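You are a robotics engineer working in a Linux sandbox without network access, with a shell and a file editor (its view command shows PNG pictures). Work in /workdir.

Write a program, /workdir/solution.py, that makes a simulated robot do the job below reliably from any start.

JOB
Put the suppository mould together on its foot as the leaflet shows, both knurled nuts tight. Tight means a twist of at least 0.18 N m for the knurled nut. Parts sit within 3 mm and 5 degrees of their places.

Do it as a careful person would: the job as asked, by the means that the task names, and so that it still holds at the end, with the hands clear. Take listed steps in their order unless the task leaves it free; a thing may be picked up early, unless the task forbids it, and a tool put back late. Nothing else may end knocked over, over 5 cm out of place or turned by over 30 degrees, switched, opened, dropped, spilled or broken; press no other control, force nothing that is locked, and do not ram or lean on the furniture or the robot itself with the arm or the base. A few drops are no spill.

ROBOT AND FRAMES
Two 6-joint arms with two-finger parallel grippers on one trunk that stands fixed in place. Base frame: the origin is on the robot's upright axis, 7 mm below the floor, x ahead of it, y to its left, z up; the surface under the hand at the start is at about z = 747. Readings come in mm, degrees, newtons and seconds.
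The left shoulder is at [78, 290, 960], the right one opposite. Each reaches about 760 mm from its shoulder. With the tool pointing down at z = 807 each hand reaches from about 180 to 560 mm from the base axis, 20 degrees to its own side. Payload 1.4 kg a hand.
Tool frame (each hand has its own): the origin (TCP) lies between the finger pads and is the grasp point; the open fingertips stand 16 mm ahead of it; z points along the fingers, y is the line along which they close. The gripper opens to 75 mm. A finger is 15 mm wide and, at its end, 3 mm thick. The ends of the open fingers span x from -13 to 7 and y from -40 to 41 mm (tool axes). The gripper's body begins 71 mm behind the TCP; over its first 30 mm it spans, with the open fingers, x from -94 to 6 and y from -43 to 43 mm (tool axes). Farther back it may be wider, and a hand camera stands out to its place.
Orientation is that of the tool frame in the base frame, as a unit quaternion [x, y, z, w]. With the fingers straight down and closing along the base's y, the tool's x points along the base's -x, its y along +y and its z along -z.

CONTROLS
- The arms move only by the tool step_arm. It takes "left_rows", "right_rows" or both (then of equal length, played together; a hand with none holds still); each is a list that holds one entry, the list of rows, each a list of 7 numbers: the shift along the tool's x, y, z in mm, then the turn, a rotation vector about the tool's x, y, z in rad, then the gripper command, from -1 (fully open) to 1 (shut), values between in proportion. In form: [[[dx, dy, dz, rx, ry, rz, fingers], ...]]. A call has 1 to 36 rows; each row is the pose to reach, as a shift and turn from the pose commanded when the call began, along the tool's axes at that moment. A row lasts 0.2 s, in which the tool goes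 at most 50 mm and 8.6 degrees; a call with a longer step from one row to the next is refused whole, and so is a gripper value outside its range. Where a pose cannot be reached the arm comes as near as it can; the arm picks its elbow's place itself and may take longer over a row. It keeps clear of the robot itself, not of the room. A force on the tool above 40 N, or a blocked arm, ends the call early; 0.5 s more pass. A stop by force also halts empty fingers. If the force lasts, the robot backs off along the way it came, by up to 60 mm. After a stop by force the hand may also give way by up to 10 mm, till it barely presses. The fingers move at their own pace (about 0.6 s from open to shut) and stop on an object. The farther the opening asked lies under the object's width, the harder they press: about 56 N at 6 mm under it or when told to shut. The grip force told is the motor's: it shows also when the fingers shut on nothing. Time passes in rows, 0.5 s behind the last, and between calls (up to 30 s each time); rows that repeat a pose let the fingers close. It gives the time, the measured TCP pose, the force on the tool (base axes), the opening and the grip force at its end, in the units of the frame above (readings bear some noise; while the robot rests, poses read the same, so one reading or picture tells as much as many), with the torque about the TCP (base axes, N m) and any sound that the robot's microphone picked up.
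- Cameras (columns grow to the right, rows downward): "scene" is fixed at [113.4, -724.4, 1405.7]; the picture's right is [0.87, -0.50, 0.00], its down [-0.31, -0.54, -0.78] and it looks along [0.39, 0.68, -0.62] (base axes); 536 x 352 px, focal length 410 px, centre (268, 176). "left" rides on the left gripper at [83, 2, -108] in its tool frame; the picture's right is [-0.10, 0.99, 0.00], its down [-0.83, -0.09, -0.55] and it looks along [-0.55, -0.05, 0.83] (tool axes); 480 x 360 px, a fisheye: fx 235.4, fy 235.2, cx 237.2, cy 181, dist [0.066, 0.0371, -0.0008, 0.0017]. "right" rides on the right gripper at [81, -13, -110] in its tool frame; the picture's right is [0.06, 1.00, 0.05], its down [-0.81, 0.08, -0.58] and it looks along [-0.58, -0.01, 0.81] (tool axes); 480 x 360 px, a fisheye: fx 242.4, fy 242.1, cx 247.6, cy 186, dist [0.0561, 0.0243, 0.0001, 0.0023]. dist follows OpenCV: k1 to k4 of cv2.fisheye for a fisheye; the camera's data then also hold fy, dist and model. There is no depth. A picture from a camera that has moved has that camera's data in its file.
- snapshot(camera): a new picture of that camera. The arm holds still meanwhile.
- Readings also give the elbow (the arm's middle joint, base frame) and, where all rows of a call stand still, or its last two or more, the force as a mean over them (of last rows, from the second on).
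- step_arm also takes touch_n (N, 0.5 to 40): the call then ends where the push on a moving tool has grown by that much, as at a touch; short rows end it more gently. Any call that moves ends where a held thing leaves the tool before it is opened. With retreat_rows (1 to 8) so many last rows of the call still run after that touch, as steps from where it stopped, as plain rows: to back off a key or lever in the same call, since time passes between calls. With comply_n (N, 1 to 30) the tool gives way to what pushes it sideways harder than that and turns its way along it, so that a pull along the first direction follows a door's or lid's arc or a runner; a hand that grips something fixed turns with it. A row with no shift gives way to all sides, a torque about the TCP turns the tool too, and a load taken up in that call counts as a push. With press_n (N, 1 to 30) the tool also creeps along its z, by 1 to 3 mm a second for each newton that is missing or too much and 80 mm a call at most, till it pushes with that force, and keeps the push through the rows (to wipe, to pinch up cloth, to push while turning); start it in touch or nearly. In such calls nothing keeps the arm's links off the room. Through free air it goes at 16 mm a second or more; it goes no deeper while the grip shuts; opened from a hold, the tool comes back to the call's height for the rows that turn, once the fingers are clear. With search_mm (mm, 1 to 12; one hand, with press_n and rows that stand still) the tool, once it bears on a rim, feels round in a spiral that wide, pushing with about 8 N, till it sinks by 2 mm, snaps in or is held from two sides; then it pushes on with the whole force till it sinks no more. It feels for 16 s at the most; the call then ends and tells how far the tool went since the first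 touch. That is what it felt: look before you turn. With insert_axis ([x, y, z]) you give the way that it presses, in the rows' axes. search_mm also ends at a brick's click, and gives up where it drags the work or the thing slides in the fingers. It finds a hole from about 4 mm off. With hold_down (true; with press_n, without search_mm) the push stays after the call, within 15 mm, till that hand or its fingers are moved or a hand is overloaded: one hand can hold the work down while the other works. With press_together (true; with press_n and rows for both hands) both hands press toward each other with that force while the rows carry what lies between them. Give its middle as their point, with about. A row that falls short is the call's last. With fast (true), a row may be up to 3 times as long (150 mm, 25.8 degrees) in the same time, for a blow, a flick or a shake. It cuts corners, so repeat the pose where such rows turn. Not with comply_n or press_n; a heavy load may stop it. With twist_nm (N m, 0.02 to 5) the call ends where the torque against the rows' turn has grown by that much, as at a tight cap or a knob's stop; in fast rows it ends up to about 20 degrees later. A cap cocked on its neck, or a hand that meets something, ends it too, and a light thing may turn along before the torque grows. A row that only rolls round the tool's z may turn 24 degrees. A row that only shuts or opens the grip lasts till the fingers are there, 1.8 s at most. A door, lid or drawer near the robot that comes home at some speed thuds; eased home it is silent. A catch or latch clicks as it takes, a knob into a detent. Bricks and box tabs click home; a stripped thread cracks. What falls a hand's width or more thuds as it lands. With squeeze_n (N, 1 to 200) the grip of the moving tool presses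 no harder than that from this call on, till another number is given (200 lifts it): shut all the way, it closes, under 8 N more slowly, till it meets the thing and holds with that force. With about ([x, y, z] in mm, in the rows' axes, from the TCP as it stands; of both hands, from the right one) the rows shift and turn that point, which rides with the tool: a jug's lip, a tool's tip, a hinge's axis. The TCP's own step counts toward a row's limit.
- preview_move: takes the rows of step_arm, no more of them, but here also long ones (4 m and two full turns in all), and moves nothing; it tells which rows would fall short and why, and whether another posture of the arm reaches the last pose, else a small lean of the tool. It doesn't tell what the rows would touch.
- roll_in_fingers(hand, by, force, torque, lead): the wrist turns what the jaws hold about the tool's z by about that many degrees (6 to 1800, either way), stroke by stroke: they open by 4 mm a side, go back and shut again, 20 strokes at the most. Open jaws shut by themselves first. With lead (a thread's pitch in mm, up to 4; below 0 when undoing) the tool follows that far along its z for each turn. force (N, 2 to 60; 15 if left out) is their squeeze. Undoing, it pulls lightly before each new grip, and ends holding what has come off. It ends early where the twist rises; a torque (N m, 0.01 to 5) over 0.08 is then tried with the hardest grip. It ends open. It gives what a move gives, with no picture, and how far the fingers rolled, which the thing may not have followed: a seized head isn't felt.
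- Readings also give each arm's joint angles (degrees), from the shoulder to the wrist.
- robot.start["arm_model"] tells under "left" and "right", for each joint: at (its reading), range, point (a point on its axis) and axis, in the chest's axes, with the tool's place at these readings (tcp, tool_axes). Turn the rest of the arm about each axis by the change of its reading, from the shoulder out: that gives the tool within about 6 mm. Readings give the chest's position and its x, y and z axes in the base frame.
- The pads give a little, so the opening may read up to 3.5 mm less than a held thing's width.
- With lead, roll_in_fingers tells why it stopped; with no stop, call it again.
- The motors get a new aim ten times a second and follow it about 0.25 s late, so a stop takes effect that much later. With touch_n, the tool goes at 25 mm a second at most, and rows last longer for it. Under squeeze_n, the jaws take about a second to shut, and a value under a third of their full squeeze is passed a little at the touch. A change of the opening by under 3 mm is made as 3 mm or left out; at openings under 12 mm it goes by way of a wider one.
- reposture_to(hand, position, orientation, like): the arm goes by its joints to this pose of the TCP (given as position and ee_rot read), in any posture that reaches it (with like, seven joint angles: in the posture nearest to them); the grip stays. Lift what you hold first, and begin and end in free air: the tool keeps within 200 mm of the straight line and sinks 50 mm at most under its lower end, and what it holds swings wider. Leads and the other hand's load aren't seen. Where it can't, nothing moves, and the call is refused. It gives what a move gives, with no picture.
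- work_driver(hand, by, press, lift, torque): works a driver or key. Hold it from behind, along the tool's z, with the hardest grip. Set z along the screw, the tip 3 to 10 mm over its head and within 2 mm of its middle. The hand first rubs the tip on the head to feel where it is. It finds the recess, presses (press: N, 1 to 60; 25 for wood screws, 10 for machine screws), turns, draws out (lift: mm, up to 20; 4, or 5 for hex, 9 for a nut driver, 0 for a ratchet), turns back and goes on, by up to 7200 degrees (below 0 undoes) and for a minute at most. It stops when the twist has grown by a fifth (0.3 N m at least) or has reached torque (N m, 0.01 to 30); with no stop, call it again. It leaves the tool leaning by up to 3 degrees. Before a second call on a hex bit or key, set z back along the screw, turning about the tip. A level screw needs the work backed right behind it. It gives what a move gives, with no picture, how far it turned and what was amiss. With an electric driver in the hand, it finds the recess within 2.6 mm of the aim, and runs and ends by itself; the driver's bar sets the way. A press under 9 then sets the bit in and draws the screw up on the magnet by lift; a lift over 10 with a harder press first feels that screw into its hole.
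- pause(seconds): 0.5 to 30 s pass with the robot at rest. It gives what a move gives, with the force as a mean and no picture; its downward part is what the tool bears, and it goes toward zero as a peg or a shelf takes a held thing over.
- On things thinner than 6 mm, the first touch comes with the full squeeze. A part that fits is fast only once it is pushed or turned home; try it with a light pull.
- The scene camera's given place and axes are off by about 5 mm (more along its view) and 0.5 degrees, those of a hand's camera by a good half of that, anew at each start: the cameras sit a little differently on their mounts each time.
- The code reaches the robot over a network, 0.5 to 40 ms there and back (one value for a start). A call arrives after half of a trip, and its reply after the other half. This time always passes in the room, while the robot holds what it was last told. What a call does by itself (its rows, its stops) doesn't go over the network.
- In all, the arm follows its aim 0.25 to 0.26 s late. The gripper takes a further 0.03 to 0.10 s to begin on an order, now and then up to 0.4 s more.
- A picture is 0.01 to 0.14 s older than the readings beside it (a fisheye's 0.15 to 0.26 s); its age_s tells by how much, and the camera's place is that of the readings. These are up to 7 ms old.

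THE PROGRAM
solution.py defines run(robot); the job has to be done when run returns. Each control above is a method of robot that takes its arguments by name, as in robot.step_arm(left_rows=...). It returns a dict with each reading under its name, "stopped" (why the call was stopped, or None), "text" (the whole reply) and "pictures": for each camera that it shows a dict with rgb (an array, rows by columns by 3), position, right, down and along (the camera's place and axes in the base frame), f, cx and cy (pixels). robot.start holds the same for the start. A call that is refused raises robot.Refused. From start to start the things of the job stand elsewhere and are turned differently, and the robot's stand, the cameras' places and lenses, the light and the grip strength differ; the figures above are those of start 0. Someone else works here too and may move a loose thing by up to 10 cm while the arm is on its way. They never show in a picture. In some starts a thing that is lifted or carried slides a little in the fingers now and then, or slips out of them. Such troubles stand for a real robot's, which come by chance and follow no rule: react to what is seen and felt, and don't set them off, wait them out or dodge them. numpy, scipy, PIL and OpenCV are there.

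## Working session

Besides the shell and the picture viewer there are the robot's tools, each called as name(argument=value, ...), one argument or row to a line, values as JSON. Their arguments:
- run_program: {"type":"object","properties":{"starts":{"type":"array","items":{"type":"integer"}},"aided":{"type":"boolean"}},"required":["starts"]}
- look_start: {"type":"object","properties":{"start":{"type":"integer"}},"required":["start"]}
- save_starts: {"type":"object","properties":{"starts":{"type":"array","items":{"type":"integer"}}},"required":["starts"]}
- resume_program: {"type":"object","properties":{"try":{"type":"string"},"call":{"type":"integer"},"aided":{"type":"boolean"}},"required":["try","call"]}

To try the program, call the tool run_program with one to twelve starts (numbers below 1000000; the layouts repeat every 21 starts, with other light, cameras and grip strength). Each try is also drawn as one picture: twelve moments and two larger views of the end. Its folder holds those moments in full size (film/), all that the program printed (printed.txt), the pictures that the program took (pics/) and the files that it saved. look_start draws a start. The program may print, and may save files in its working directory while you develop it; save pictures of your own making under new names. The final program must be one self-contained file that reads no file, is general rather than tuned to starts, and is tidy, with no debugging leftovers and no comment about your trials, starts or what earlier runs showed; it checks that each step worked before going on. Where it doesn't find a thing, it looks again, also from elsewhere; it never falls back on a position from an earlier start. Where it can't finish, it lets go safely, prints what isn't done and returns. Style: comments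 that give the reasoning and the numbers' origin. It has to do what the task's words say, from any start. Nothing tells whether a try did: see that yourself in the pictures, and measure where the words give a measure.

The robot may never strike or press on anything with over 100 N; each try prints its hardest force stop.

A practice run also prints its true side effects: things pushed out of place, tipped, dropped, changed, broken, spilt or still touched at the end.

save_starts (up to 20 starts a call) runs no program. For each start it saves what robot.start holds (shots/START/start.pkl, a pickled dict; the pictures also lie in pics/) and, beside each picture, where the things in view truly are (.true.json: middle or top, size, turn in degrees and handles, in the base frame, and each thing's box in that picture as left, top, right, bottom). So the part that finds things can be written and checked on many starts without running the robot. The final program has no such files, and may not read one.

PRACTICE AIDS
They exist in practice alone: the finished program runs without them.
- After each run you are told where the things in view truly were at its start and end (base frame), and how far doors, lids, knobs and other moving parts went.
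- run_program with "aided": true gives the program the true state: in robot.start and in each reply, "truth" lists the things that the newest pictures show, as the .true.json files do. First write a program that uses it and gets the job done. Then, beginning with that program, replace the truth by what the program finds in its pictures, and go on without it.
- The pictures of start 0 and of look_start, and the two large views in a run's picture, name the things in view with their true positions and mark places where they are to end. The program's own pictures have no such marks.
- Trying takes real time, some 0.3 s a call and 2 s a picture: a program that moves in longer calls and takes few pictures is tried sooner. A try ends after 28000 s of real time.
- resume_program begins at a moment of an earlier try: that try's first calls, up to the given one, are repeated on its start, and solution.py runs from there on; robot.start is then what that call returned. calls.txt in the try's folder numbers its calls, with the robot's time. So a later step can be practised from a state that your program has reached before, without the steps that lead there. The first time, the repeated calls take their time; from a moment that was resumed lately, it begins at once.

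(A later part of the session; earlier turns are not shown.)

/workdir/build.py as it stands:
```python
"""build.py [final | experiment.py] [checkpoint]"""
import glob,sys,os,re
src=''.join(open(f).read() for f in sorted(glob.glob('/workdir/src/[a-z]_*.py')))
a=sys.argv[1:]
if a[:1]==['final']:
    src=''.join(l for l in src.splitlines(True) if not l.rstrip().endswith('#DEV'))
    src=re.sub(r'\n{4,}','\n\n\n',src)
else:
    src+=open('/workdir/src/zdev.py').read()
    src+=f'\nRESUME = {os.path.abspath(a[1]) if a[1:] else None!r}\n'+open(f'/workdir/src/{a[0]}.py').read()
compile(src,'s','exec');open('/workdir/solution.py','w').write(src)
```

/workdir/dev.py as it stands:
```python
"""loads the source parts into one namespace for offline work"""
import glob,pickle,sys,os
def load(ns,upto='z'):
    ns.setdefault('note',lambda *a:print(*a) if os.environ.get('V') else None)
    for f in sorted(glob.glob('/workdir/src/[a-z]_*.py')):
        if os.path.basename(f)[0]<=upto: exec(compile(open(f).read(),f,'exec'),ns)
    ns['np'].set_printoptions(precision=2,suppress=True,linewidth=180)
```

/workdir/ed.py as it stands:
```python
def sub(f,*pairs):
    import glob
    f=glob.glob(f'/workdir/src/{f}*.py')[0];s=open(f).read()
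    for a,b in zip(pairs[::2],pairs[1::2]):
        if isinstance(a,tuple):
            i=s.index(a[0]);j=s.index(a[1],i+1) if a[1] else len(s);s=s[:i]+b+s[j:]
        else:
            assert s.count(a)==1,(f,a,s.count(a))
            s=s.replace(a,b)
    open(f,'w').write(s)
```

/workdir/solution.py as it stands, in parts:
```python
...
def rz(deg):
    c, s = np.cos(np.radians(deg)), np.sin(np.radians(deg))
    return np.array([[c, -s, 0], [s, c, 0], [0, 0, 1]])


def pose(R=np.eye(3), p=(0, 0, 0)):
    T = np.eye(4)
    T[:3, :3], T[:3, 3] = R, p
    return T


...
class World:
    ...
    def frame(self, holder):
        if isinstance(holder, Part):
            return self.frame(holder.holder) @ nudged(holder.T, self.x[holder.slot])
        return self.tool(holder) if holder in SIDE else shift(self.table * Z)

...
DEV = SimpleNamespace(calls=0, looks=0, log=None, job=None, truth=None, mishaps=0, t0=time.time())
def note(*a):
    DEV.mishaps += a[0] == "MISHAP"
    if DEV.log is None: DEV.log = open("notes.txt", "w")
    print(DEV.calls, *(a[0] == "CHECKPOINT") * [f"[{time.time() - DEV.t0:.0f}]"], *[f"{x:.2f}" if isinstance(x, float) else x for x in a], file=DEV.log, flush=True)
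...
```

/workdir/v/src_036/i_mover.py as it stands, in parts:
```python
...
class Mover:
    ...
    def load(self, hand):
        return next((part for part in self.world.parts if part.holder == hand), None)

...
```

View /workdir/v/m.png

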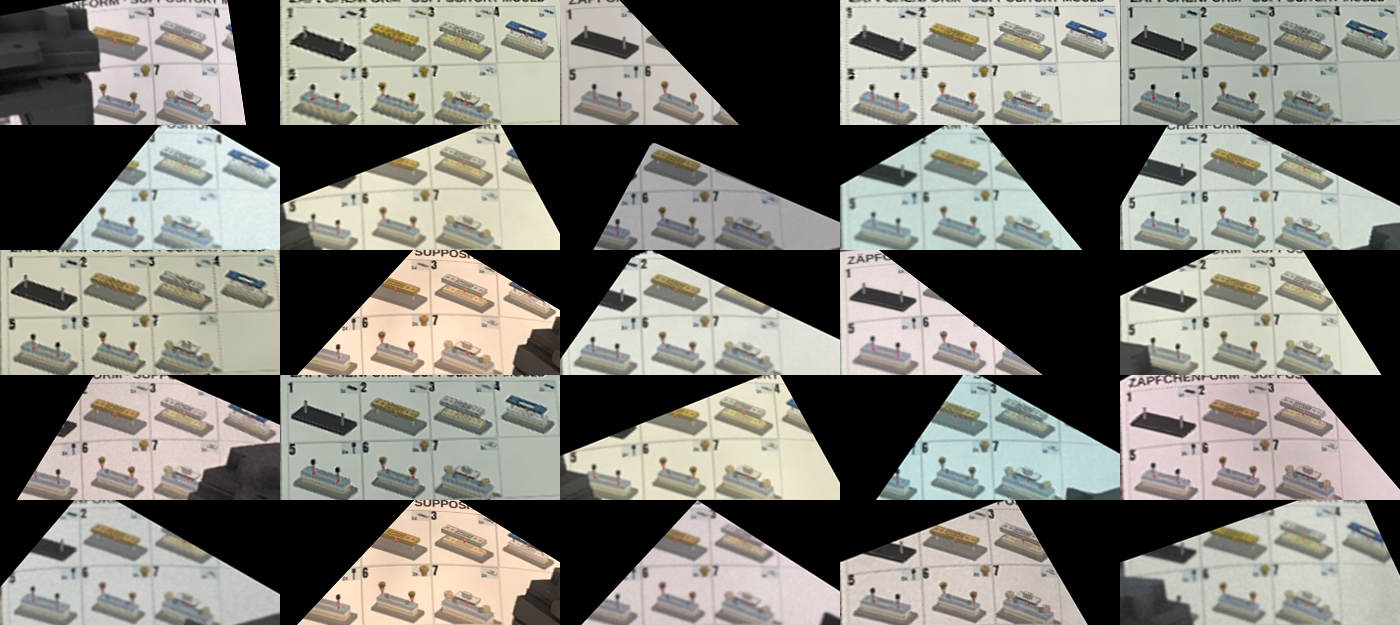

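```bash
cd /workdir && python3 - <<'E'
from ed import sub
sub('a_','import functools\n','''"""Puts the suppository mould together: three plates, two guide pins, two knurled nuts and the lid.

The arms' readings are millimetres and degrees off, so everything is measured with the hand cameras:
models of the parts are laid on the edges in each picture, and one filter keeps the parts' poses
together with the arms' errors. The foot is first drawn to where a hand can stand upright over both
studs. Each step then goes by where the parts are now, so one that is moved, slides in the fingers
or falls is found again and taken anew.
"""
import functools
''')
sub('c_','''# The kit at its nominal size, measured in close pictures. At a given start all of it is larger or
# smaller by one common factor''','''# The kit at its nominal size, measured in close pictures. All of it may be a few percent larger or
# smaller by one common factor''')
E
python3 build.py final && wc solution.py && (python3 -m pyflakes solution.py 2>&1 | head); grep -n -E "note\(|DEV|open\(|truth|pickle|RESUME|\btime\b|print\(" solution.py; awk 'length>135{print NR": "length}' solution.py | tr '\n' ' '; python3 - <<'E'
import re
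s=open('/workdir/solution.py').read()
names=set(re.findall(r'def (\w+)',s))|set(re.findall(r'\b([A-Z][A-Z_]+)\b',s))
print([n for n in names if len(re.findall(r'\b'+n+r'\b',s))<2])
E
```

```text
  2173  14722 114678 solution.py
python3.13: No module named pyflakes
2155:                print(f"While withdrawing, {mishap}.")
2170:        print(f"Giving up: {mishap}.")
2173:    print("Not done: " + ", ".join(undone) + "." if undone else "The mould is together and both nuts are tight.")
251: 136 381: 138 1520: 137 1602: 141 ['INTER_LINEAR', 'BORDER_REPLICATE']
```

```bash
cd /workdir && python3 - <<'E'
from ed import sub
sub('l_','''    except (Mishap, robot.Refused) as mishap:
        print(f"Giving up: {mishap}.")
    except Exception: note(traceback.format_exc()); print(traceback.format_exc()[-150:]); return  #DEV
''','''    except Exception as error:      # whatever it was, the hands still have to let go and come clear
        print(f"Giving up: {error!r}.")
        note(traceback.format_exc())  #DEV
''')
sub('b_','''        beyond += [np.stack([np.hypot(points[..., 0] - x, points[..., 1]) - r, abs(points[..., 2] - (z0 + z1) / 2) - (z1 - z0) / 2], -1)
                   for x, z0, z1, r in self.cylinders]''','''        beyond += [np.stack([np.hypot(points[..., 0] - x, points[..., 1]) - r,
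                             abs(points[..., 2] - (z0 + z1) / 2) - (z1 - z0) / 2], -1) for x, z0, z1, r in self.cylinders]''')
sub('d_','''-64), 10) for side in (-1, 1) for out''','''-64), 10)
             for side in (-1, 1) for out''')
sub('j_','''        return next((part for part, cost in zip(loose, later) if cost > 2''','''        return next((part for part, cost in zip(loose, later)
                     if cost > 2''','''        seats = [world.frame(world.foot) @ pose(rz(turn), place * world.scale) for turn''','''        seats = [world.frame(world.foot) @ pose(rz(turn), place * world.scale)
                 for turn''')
E
python3 build.py final && rm -rf v/src_037 && cp -r src v/src_037 && cp solution.py v/solution_037.py && free -m | head -2; pgrep -fa python | cut -c1-100 | head -5
```

```text
               total        used        free      shared  buff/cache   available
Mem:            3984         344        3401          13         484        3640
```

run_program(
  starts=[1000,1001,1002,1003,1004,1005,1006,1007,1008,1009],
)

```text
start 1000: the program ran to its end; ended at 1652 s after 568 calls; force stops 0; side effects: none; picture: runs/037_start1000/film.png
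truly, at the start (base frame, mm): tip plate middle [572.0, 146.0, 744.0], turned -161.0 degrees; barrel plate middle [580.0, -392.0, 746.0], turned -93.0 degrees; pouring frame middle [381.0, 140.0, 742.0], turned 27.0 degrees; guide pin middle [631.0, -247.0, 744.0], turned 122.0 degrees; guide pin middle [399.0, -105.0, 744.0], turned -84.0 degrees; dust lid middle [362.0, -259.0, 750.0], turned 145.0 degrees; knurled nut middle [535.0, -271.0, 751.0], turned -97.0 degrees; knurled nut middle [529.0, -348.0, 751.0], turned -94.0 degrees; pin block middle [463.0, 31.0, 754.0], turned -140.0 degrees; mould foot middle [530.0, -119.0, 770.0], turned -98.0 degrees
truly, at the end (base frame, mm): tip plate middle [465.0, -181.0, 760.0], turned 84.0 degrees; barrel plate middle [465.0, -181.0, 776.0], turned 84.0 degrees; pouring frame middle [465.0, -181.0, 789.0], turned 84.0 degrees; guide pin middle [470.0, -128.0, 783.0], turned 79.0 degrees; guide pin middle [459.0, -233.0, 783.0], turned 9.0 degrees; dust lid middle [465.0, -180.0, 801.0], turned 84.0 degrees; knurled nut middle [472.0, -106.0, 808.0], turned 170.0 degrees; knurled nut middle [456.0, -256.0, 808.0], turned -141.0 degrees; mould foot middle [464.0, -181.0, 770.0], turned -96.0 degrees
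The mould is together and both nuts are tight.

start 1001: the program ran to its end; ended at 2124 s after 729 calls; force stops 0; side effects: none; picture: runs/037_start1001/film.png
truly, at the start (base frame, mm): tip plate middle [687.0, -373.0, 744.0], turned -91.0 degrees; barrel plate middle [316.0, 254.0, 746.0], turned -17.0 degrees; pouring frame middle [523.0, 347.0, 742.0], turned -159.0 degrees; guide pin middle [288.0, 3.0, 744.0], turned 35.0 degrees; guide pin middle [491.0, -229.0, 744.0], turned -38.0 degrees; dust lid middle [486.0, -351.0, 750.0], turned -44.0 degrees; knurled nut middle [469.0, -151.0, 752.0], turned -145.0 degrees; knurled nut middle [387.0, -215.0, 752.0], turned -132.0 degrees; pin block middle [447.0, 103.0, 755.0], turned -77.0 degrees; mould foot middle [567.0, -41.0, 772.0], turned -93.0 degrees
truly, at the end (base frame, mm): tip plate middle [454.0, -124.0, 762.0], turned -74.0 degrees; barrel plate middle [454.0, -124.0, 779.0], turned -74.0 degrees; pouring frame middle [455.0, -125.0, 793.0], turned 106.0 degrees; guide pin middle [470.0, -179.0, 786.0], turned 84.0 degrees; guide pin middle [438.0, -70.0, 786.0], turned 61.0 degrees; dust lid middle [454.0, -125.0, 806.0], turned -74.0 degrees; knurled nut middle [433.0, -47.0, 813.0], turned 111.0 degrees; knurled nut middle [477.0, -203.0, 813.0], turned -33.0 degrees; mould foot middle [455.0, -125.0, 772.0], turned -74.0 degrees; pin block middle [447.0, 103.0, 755.0], turned -77.0 degrees
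The mould is together and both nuts are tight.

start 1002: the program ran to its end; ended at 1466 s after 515 calls; force stops 0; side effects: none; picture: runs/037_start1002/film.png
truly, at the start (base frame, mm): tip plate middle [483.0, 41.0, 748.0], turned 56.0 degrees; barrel plate middle [534.0, -539.0, 751.0], turned 75.0 degrees; pouring frame middle [648.0, -10.0, 746.0], turned 30.0 degrees; guide pin middle [357.0, -189.0, 748.0], turned -25.0 degrees; guide pin middle [294.0, -100.0, 748.0], turned 42.0 degrees; dust lid middle [406.0, -620.0, 755.0], turned -4.0 degrees; knurled nut middle [466.0, -503.0, 756.0], turned -47.0 degrees; knurled nut middle [197.0, -333.0, 756.0], turned -110.0 degrees; pin block middle [366.0, -272.0, 788.0], turned 92.0 degrees; mould foot middle [497.0, -294.0, 776.0], turned -89.0 degrees
truly, at the end (base frame, mm): tip plate middle [496.0, -294.0, 766.0], turned 91.0 degrees; barrel plate middle [496.0, -293.0, 783.0], turned -89.0 degrees; pouring frame middle [496.0, -293.0, 798.0], turned 91.0 degrees; guide pin middle [496.0, -237.0, 790.0], turned 26.0 degrees; guide pin middle [496.0, -350.0, 790.0], turned 136.0 degrees; dust lid middle [496.0, -293.0, 810.0], turned 91.0 degrees; knurled nut middle [498.0, -375.0, 818.0], turned 30.0 degrees; knurled nut middle [495.0, -212.0, 818.0], turned 46.0 degrees; pin block middle [366.0, -272.0, 788.0], turned 92.0 degrees; mould foot middle [497.0, -294.0, 776.0], turned -89.0 degrees
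The mould is together and both nuts are tight.

start 1003: the program ran to its end; ended at 2135 s after 686 calls; force stops 0; side effects: none; picture: runs/037_start1003/film.png
truly, at the start (base frame, mm): tip plate middle [599.0, -192.0, 746.0], turned 119.0 degrees; barrel plate middle [391.0, 265.0, 748.0], turned -134.0 degrees; pouring frame middle [564.0, 306.0, 744.0], turned 95.0 degrees; guide pin middle [461.0, 79.0, 745.0], turned -41.0 degrees; guide pin middle [509.0, 251.0, 745.0], turned -158.0 degrees; dust lid middle [431.0, -133.0, 752.0], turned -19.0 degrees; knurled nut middle [407.0, 10.0, 753.0], turned -21.0 degrees; knurled nut middle [349.0, 108.0, 753.0], turned -39.0 degrees; pin block middle [418.0, 154.0, 756.0], turned -82.0 degrees; mould foot middle [534.0, 66.0, 772.0], turned -101.0 degrees
truly, at the end (base frame, mm): tip plate middle [396.0, -129.0, 762.0], turned -124.0 degrees; barrel plate middle [397.0, -129.0, 778.0], turned -124.0 degrees; pouring frame middle [397.0, -129.0, 791.0], turned 56.0 degrees; guide pin middle [427.0, -86.0, 785.0], turned -96.0 degrees; guide pin middle [367.0, -172.0, 785.0], turned 14.0 degrees; dust lid middle [397.0, -128.0, 803.0], turned -124.0 degrees; knurled nut middle [440.0, -67.0, 810.0], turned -120.0 degrees; knurled nut middle [354.0, -192.0, 810.0], turned 1.0 degrees; pin block middle [418.0, 154.0, 756.0], turned -82.0 degrees; mould foot middle [397.0, -129.0, 772.0], turned -124.0 degrees
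The mould is together and both nuts are tight.

start 1004: the program ran to its end; ended at 1954 s after 684 calls; force stops 0; side effects: none; picture: runs/037_start1004/film.png
truly, at the start (base frame, mm): tip plate middle [674.0, -98.0, 752.0], turned 85.0 degrees; barrel plate middle [627.0, -378.0, 753.0], turned 122.0 degrees; pouring frame middle [400.0, 169.0, 750.0], turned -160.0 degrees; guide pin middle [619.0, 65.0, 751.0], turned -138.0 degrees; guide pin middle [580.0, 185.0, 751.0], turned -60.0 degrees; dust lid middle [496.0, -351.0, 757.0], turned -174.0 degrees; knurled nut middle [426.0, -296.0, 759.0], turned 101.0 degrees; knurled nut middle [500.0, -514.0, 759.0], turned -141.0 degrees
truly, at the end (base frame, mm): tip plate middle [480.0, -185.0, 768.0], turned 106.0 degrees; barrel plate middle [480.0, -184.0, 784.0], turned -74.0 degrees; pouring frame middle [480.0, -185.0, 797.0], turned -74.0 degrees; guide pin middle [495.0, -235.0, 791.0], turned 30.0 degrees; guide pin middle [466.0, -134.0, 791.0], turned 45.0 degrees; dust lid middle [480.0, -185.0, 809.0], turned -74.0 degrees; knurled nut middle [500.0, -258.0, 816.0], turned -18.0 degrees; knurled nut middle [459.0, -111.0, 816.0], turned 13.0 degrees; mould foot middle [480.0, -185.0, 778.0], turned -74.0 degrees
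The mould is together and both nuts are tight.

start 1005: the program ran to its end; ended at 2084 s after 715 calls; force stops 0; side effects: none; picture: runs/037_start1005/film.png
truly, at the start (base frame, mm): tip plate middle [531.0, 334.0, 755.0], turned 148.0 degrees; barrel plate middle [376.0, 370.0, 757.0], turned -83.0 degrees; pouring frame middle [632.0, -283.0, 753.0], turned -111.0 degrees; guide pin middle [329.0, 138.0, 755.0], turned -167.0 degrees; guide pin middle [375.0, 3.0, 755.0], turned 36.0 degrees; dust lid middle [450.0, 41.0, 761.0], turned 128.0 degrees; knurled nut middle [367.0, 67.0, 763.0], turned 3.0 degrees; knurled nut middle [493.0, -120.0, 763.0], turned -15.0 degrees; pin block middle [405.0, 189.0, 765.0], turned -86.0 degrees; mould foot middle [566.0, 84.0, 782.0], turned -68.0 degrees
truly, at the end (base frame, mm): tip plate middle [488.0, 263.0, 772.0], turned 98.0 degrees; barrel plate middle [487.0, 263.0, 789.0], turned -81.0 degrees; pouring frame middle [487.0, 264.0, 803.0], turned -81.0 degrees; guide pin middle [479.0, 317.0, 796.0], turned 54.0 degrees; guide pin middle [496.0, 209.0, 796.0], turned 143.0 degrees; dust lid middle [487.0, 264.0, 815.0], turned 98.0 degrees; knurled nut middle [500.0, 185.0, 823.0], turned 74.0 degrees; knurled nut middle [476.0, 341.0, 823.0], turned -56.0 degrees; mould foot middle [488.0, 263.0, 782.0], turned -81.0 degrees; pin block middle [405.0, 189.0, 765.0], turned -86.0 degrees
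The mould is together and both nuts are tight.

start 1006: the program ran to its end; ended at 2422 s after 858 calls; force stops 0; side effects: none; picture: runs/037_start1006/film.png
truly, at the start (base frame, mm): tip plate middle [296.0, 81.0, 744.0], turned -38.0 degrees; barrel plate middle [624.0, -311.0, 746.0], turned 131.0 degrees; pouring frame middle [528.0, 150.0, 742.0], turned -108.0 degrees; guide pin middle [442.0, -108.0, 743.0], turned -171.0 degrees; guide pin middle [469.0, -242.0, 743.0], turned 60.0 degrees; dust lid middle [374.0, -171.0, 750.0], turned -145.0 degrees; knurled nut middle [616.0, -153.0, 751.0], turned -139.0 degrees; knurled nut middle [479.0, -364.0, 751.0], turned 14.0 degrees; pin block middle [433.0, 21.0, 754.0], turned -87.0 degrees; mould foot middle [540.0, -76.0, 771.0], turned -88.0 degrees
truly, at the end (base frame, mm): tip plate middle [446.0, -187.0, 761.0], turned -99.0 degrees; barrel plate middle [446.0, -187.0, 777.0], turned -99.0 degrees; pouring frame middle [447.0, -187.0, 792.0], turned -99.0 degrees; guide pin middle [455.0, -132.0, 785.0], turned 40.0 degrees; guide pin middle [438.0, -242.0, 785.0], turned 159.0 degrees; dust lid middle [446.0, -187.0, 804.0], turned -99.0 degrees; knurled nut middle [459.0, -109.0, 812.0], turned 3.0 degrees; knurled nut middle [434.0, -266.0, 812.0], turned 102.0 degrees; mould foot middle [447.0, -187.0, 771.0], turned -99.0 degrees
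The mould is together and both nuts are tight.

start 1007: the program ran to its end; ended at 2351 s after 800 calls; force stops 0; side effects: none; picture: runs/037_start1007/film.png
truly, at the start (base frame, mm): tip plate middle [579.0, 167.0, 746.0], turned 76.0 degrees; barrel plate middle [664.0, -385.0, 748.0], turned 117.0 degrees; pouring frame middle [424.0, 163.0, 744.0], turned 104.0 degrees; guide pin middle [511.0, -196.0, 746.0], turned -41.0 degrees; guide pin middle [374.0, -92.0, 746.0], turned -23.0 degrees; dust lid middle [533.0, -334.0, 752.0], turned -127.0 degrees; knurled nut middle [444.0, -267.0, 754.0], turned -174.0 degrees; knurled nut middle [498.0, -151.0, 754.0], turned 171.0 degrees; pin block middle [463.0, -7.0, 756.0], turned -122.0 degrees; mould foot middle [627.0, -132.0, 773.0], turned -75.0 degrees
truly, at the end (base frame, mm): tip plate middle [455.0, -203.0, 763.0], turned -99.0 degrees; barrel plate middle [455.0, -203.0, 779.0], turned -99.0 degrees; pouring frame middle [455.0, -203.0, 792.0], turned -99.0 degrees; guide pin middle [447.0, -255.0, 786.0], turned -115.0 degrees; guide pin middle [464.0, -150.0, 786.0], turned 36.0 degrees; dust lid middle [455.0, -203.0, 804.0], turned -99.0 degrees; knurled nut middle [443.0, -279.0, 812.0], turned -73.0 degrees; knurled nut middle [468.0, -128.0, 812.0], turned -145.0 degrees; mould foot middle [455.0, -203.0, 773.0], turned -99.0 degrees; scrap tray middle [408.0, 771.0, 753.0], turned -81.0 degrees
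The mould is together and both nuts are tight.

start 1008: the program ran to its end; ended at 2613 s after 863 calls; force stops 0; side effects: none; picture: runs/037_start1008/film.png
truly, at the start (base frame, mm): tip plate middle [477.0, 156.0, 754.0], turned 107.0 degrees; barrel plate middle [678.0, -182.0, 756.0], turned -92.0 degrees; pouring frame middle [639.0, 131.0, 752.0], turned 96.0 degrees; guide pin middle [470.0, -330.0, 753.0], turned 166.0 degrees; guide pin middle [399.0, -88.0, 753.0], turned -11.0 degrees; dust lid middle [444.0, -413.0, 759.0], turned 111.0 degrees; knurled nut middle [439.0, -177.0, 761.0], turned 52.0 degrees; knurled nut middle [440.0, 31.0, 761.0], turned 170.0 degrees; pin block middle [496.0, -13.0, 763.0], turned -136.0 degrees; mould foot middle [574.0, -147.0, 779.0], turned -100.0 degrees
truly, at the end (base frame, mm): tip plate middle [493.0, -197.0, 770.0], turned 99.0 degrees; barrel plate middle [493.0, -196.0, 785.0], turned 99.0 degrees; pouring frame middle [493.0, -197.0, 798.0], turned 99.0 degrees; guide pin middle [501.0, -247.0, 791.0], turned 51.0 degrees; guide pin middle [486.0, -146.0, 791.0], turned 26.0 degrees; dust lid middle [494.0, -197.0, 809.0], turned 99.0 degrees; knurled nut middle [504.0, -269.0, 816.0], turned 88.0 degrees; knurled nut middle [481.0, -124.0, 816.0], turned -119.0 degrees; mould foot middle [493.0, -197.0, 779.0], turned -81.0 degrees
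Not done: tip plate.

start 1009: the program ran to its end; ended at 2918 s after 1040 calls; force stops 0; side effects: none; picture: runs/037_start1009/film.png
truly, at the start (base frame, mm): tip plate middle [409.0, -367.0, 746.0], turned 97.0 degrees; barrel plate middle [560.0, 231.0, 748.0], turned -138.0 degrees; pouring frame middle [326.0, 46.0, 744.0], turned 117.0 degrees; guide pin middle [419.0, -158.0, 745.0], turned 64.0 degrees; guide pin middle [482.0, -229.0, 745.0], turned 93.0 degrees; dust lid middle [557.0, -309.0, 752.0], turned 79.0 degrees; knurled nut middle [684.0, -165.0, 754.0], turned -68.0 degrees; knurled nut middle [659.0, 62.0, 754.0], turned -148.0 degrees; pin block middle [484.0, -39.0, 756.0], turned -72.0 degrees; mould foot middle [606.0, -113.0, 774.0], turned -96.0 degrees
truly, at the end (base frame, mm): tip plate middle [465.0, -277.0, 763.0], turned -114.0 degrees; barrel plate middle [465.0, -277.0, 780.0], turned -114.0 degrees; pouring frame middle [465.0, -277.0, 795.0], turned 66.0 degrees; guide pin middle [442.0, -328.0, 787.0], turned 143.0 degrees; guide pin middle [488.0, -226.0, 787.0], turned 45.0 degrees; dust lid middle [435.0, -423.0, 752.0], turned 120.0 degrees; knurled nut middle [499.0, -203.0, 815.0], turned 102.0 degrees; knurled nut middle [432.0, -350.0, 815.0], turned -8.0 degrees; mould foot middle [466.0, -276.0, 774.0], turned -114.0 degrees
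Giving up: Mishap('the lid is not between the fingers').
Not done: lid.
```

```bash
cd /workdir; ls runs/037_start1009/pics/*.png | wc -l; ls runs/037_start1009/pics/*.png | tail -3; grep -v -E "(step_arm|snapshot)$" runs/037_start1009/calls.txt | head -12 | cut -c1-200;  grep -v -E "(step_arm|snapshot)$" runs/037_start1008/calls.txt | head | cut -c1-200; ls runs/037_start1008/pics/*.png | tail -2; grep -c snapshot runs/037_start100[89]/calls.txt
```

```text
269
runs/037_start1009/pics/993_right.png
runs/037_start1009/pics/995_right.png
runs/037_start1009/pics/997_right.png
1 1.9 s reposture_to
2 3.0 s reposture_to
296 821.5 s reposture_to
553 1596.0 s reposture_to
891 2478.4 s reposture_to
1 1.7 s reposture_to
2 3.0 s reposture_to
335 983.7 s reposture_to
354 1037.4 s reposture_to
runs/037_start1008/pics/924_right.png
runs/037_start1008/pics/927_right.png
runs/037_start1008/calls.txt:211
runs/037_start1009/calls.txt:266
```

View /workdir/runs/037_start1009/film.png

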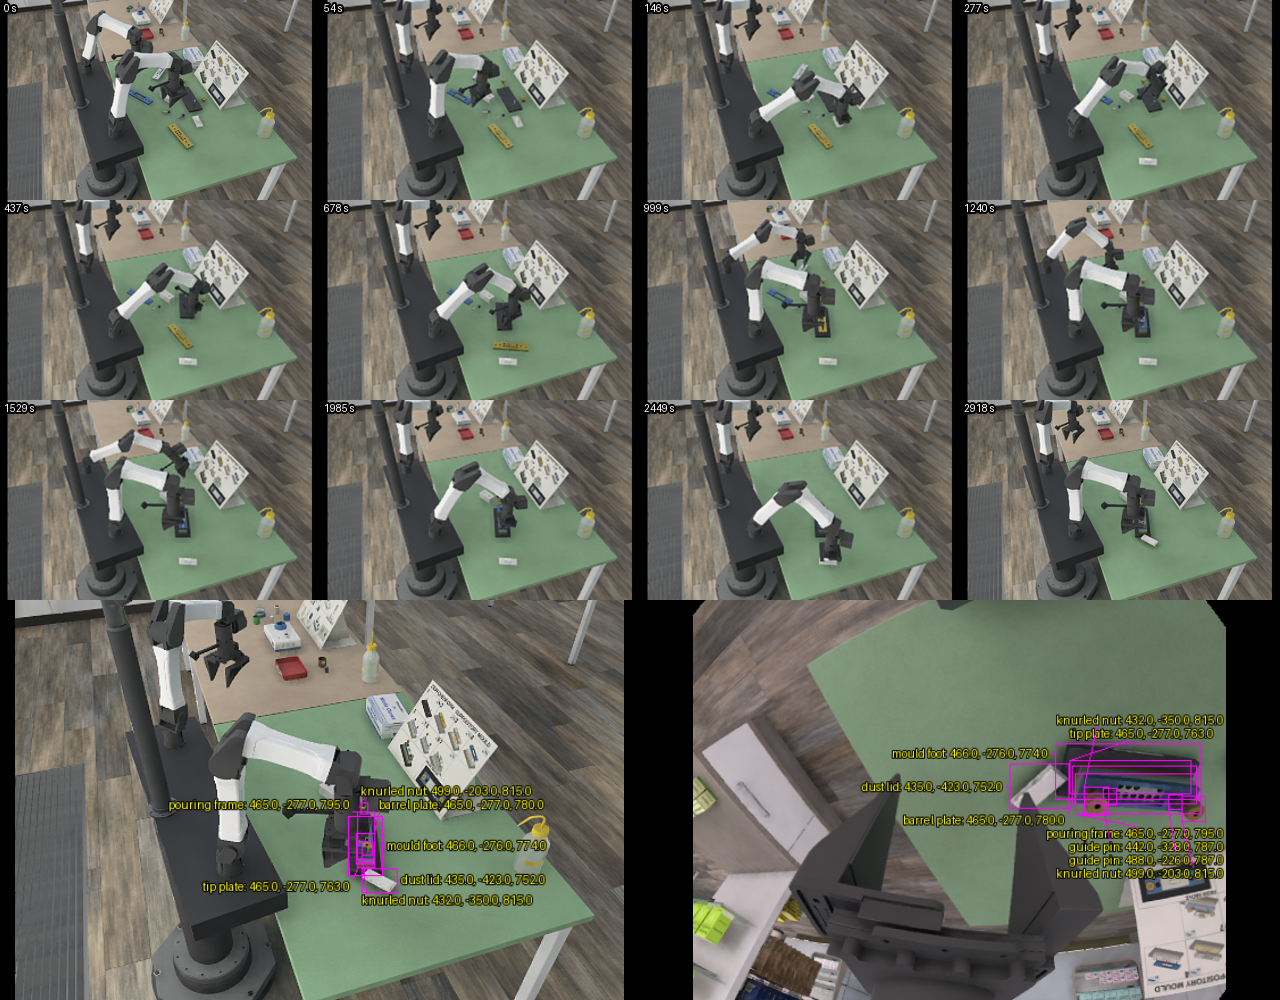

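```bash
cd /workdir && cat > pp.py <<'E'
"""pp.py run i j k ...: the run's pictures counted from the end"""
import cv2,glob,sys,numpy as np
fs=sorted(glob.glob(f'runs/{sys.argv[1]}/pics/*.png'),key=lambda f:int(f.split('/')[-1].split('_')[0]));ims=[]
for i in sys.argv[2:]:
    im=cv2.resize(cv2.imread(fs[-int(i)])[::-1,::-1],(360,270),interpolation=cv2.INTER_AREA);cv2.putText(im,i+' '+fs[-int(i)].split('/')[-1],(5,20),0,.6,(0,255,255),2);ims.append(im)
while len(ims)%4: ims.append(ims[0]*0)
cv2.imwrite('v/m.png',np.vstack([np.hstack(ims[i:i+4]) for i in range(0,len(ims),4)]))
E
awk '$1>885' runs/037_start1009/calls.txt | grep -c snapshot; python3 pp.py 037_start1009 48 47 46 45 44 40 3 1
```

```text
39
```

View /workdir/v/m.png

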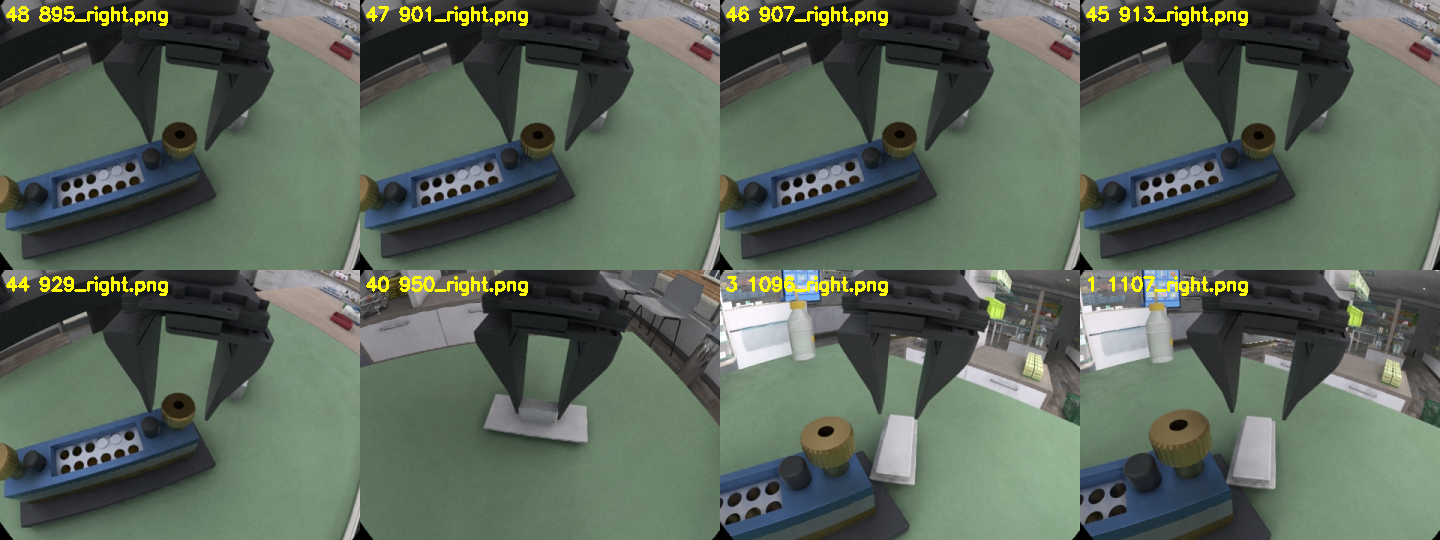

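```bash
cd /workdir && export OMP_NUM_THREADS=1 OPENBLAS_NUM_THREADS=1
cat > t22.py <<'E'
from lk import *
import json
ims=[]
for n in ('1096','1107','995','997'):
    f=f'runs/037_start1009/pics/{n}_right';d=json.load(open(f+'.json'));d['rgb']=cv2.imread(f+'.png')[...,::-1]
    if n=='1096': print(d.keys())
    ims.append(cv2.resize(d['rgb'][::-1,::-1,::-1][150:310,150:310],(360,360),interpolation=cv2.INTER_CUBIC))
cv2.imwrite('v/m.png',np.hstack(ims))
E
python3 t22.py
```

```text
dict_keys(['position', 'right', 'down', 'along', 'f', 'cx', 'cy', 'fy', 'dist', 'model', 'age_s', 'rgb'])
```

View /workdir/v/m.png

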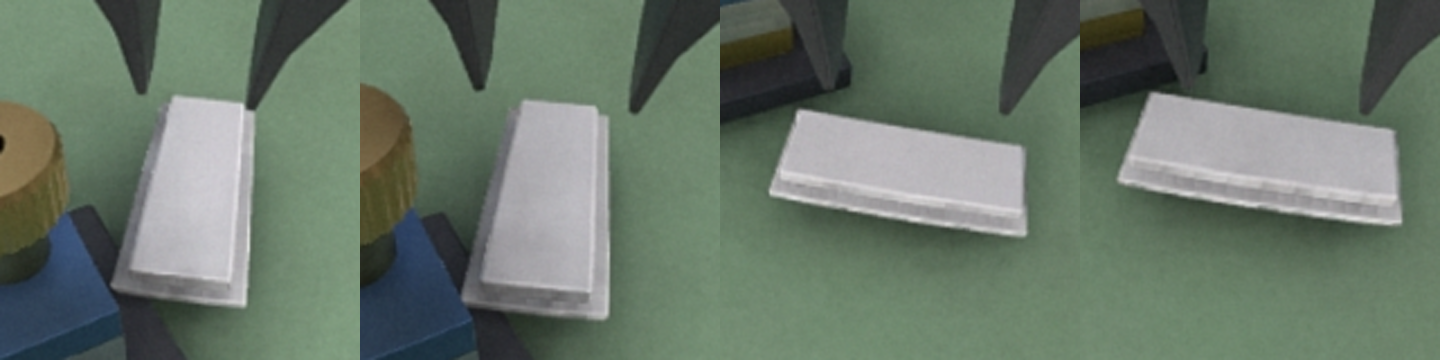

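```bash
cd /workdir && ls && wc -l src/*.py solution.py && diff solution.py v/solution_037.py && echo same
```

```text
ba.py
build.py
ck.py
cp.py
crop.py
dev.py
dry.py
dry2.py
ed.py
fing.py
kin.py
lay.py
leaf.py
lk.py
ls.py
m.sh
mem.py
mm.py
mont.py
n.sh
off.py
pics
pins.py
plot.py
pp.py
runs
shots
solution.py
src
start0
t0.py
t1.py
t10.py
t11.py
t12.py
t13.py
t14.py
t15.py
t16.py
t17.py
t18.py
t19.py
t2.py
t20.py
t21.py
t22.py
t3.py
t4.py
t5.py
t6.py
t7.py
t8.py
t9.py
tab.py
tr.py
v
zoom.py
   154 src/a_geom.py
    99 src/b_shapes.py
    94 src/base0.py
    94 src/c_parts.py
    60 src/d_hand.py
    36 src/e1.py
    18 src/e2.py
    11 src/e3.py
    23 src/e4.py
   231 src/e_view.py
   368 src/f_world.py
    91 src/g_arms.py
    73 src/h_space.py
   221 src/i_mover.py
   305 src/j_grips.py
   126 src/k_handle.py
   389 src/l_job.py
     0 src/x0.py
    22 src/x1.py
    18 src/x2.py
    20 src/x3.py
    14 src/x4.py
    17 src/x5.py
    22 src/x6.py
    24 src/x7.py
    55 src/zdev.py
  2176 solution.py
  4761 total
same
```

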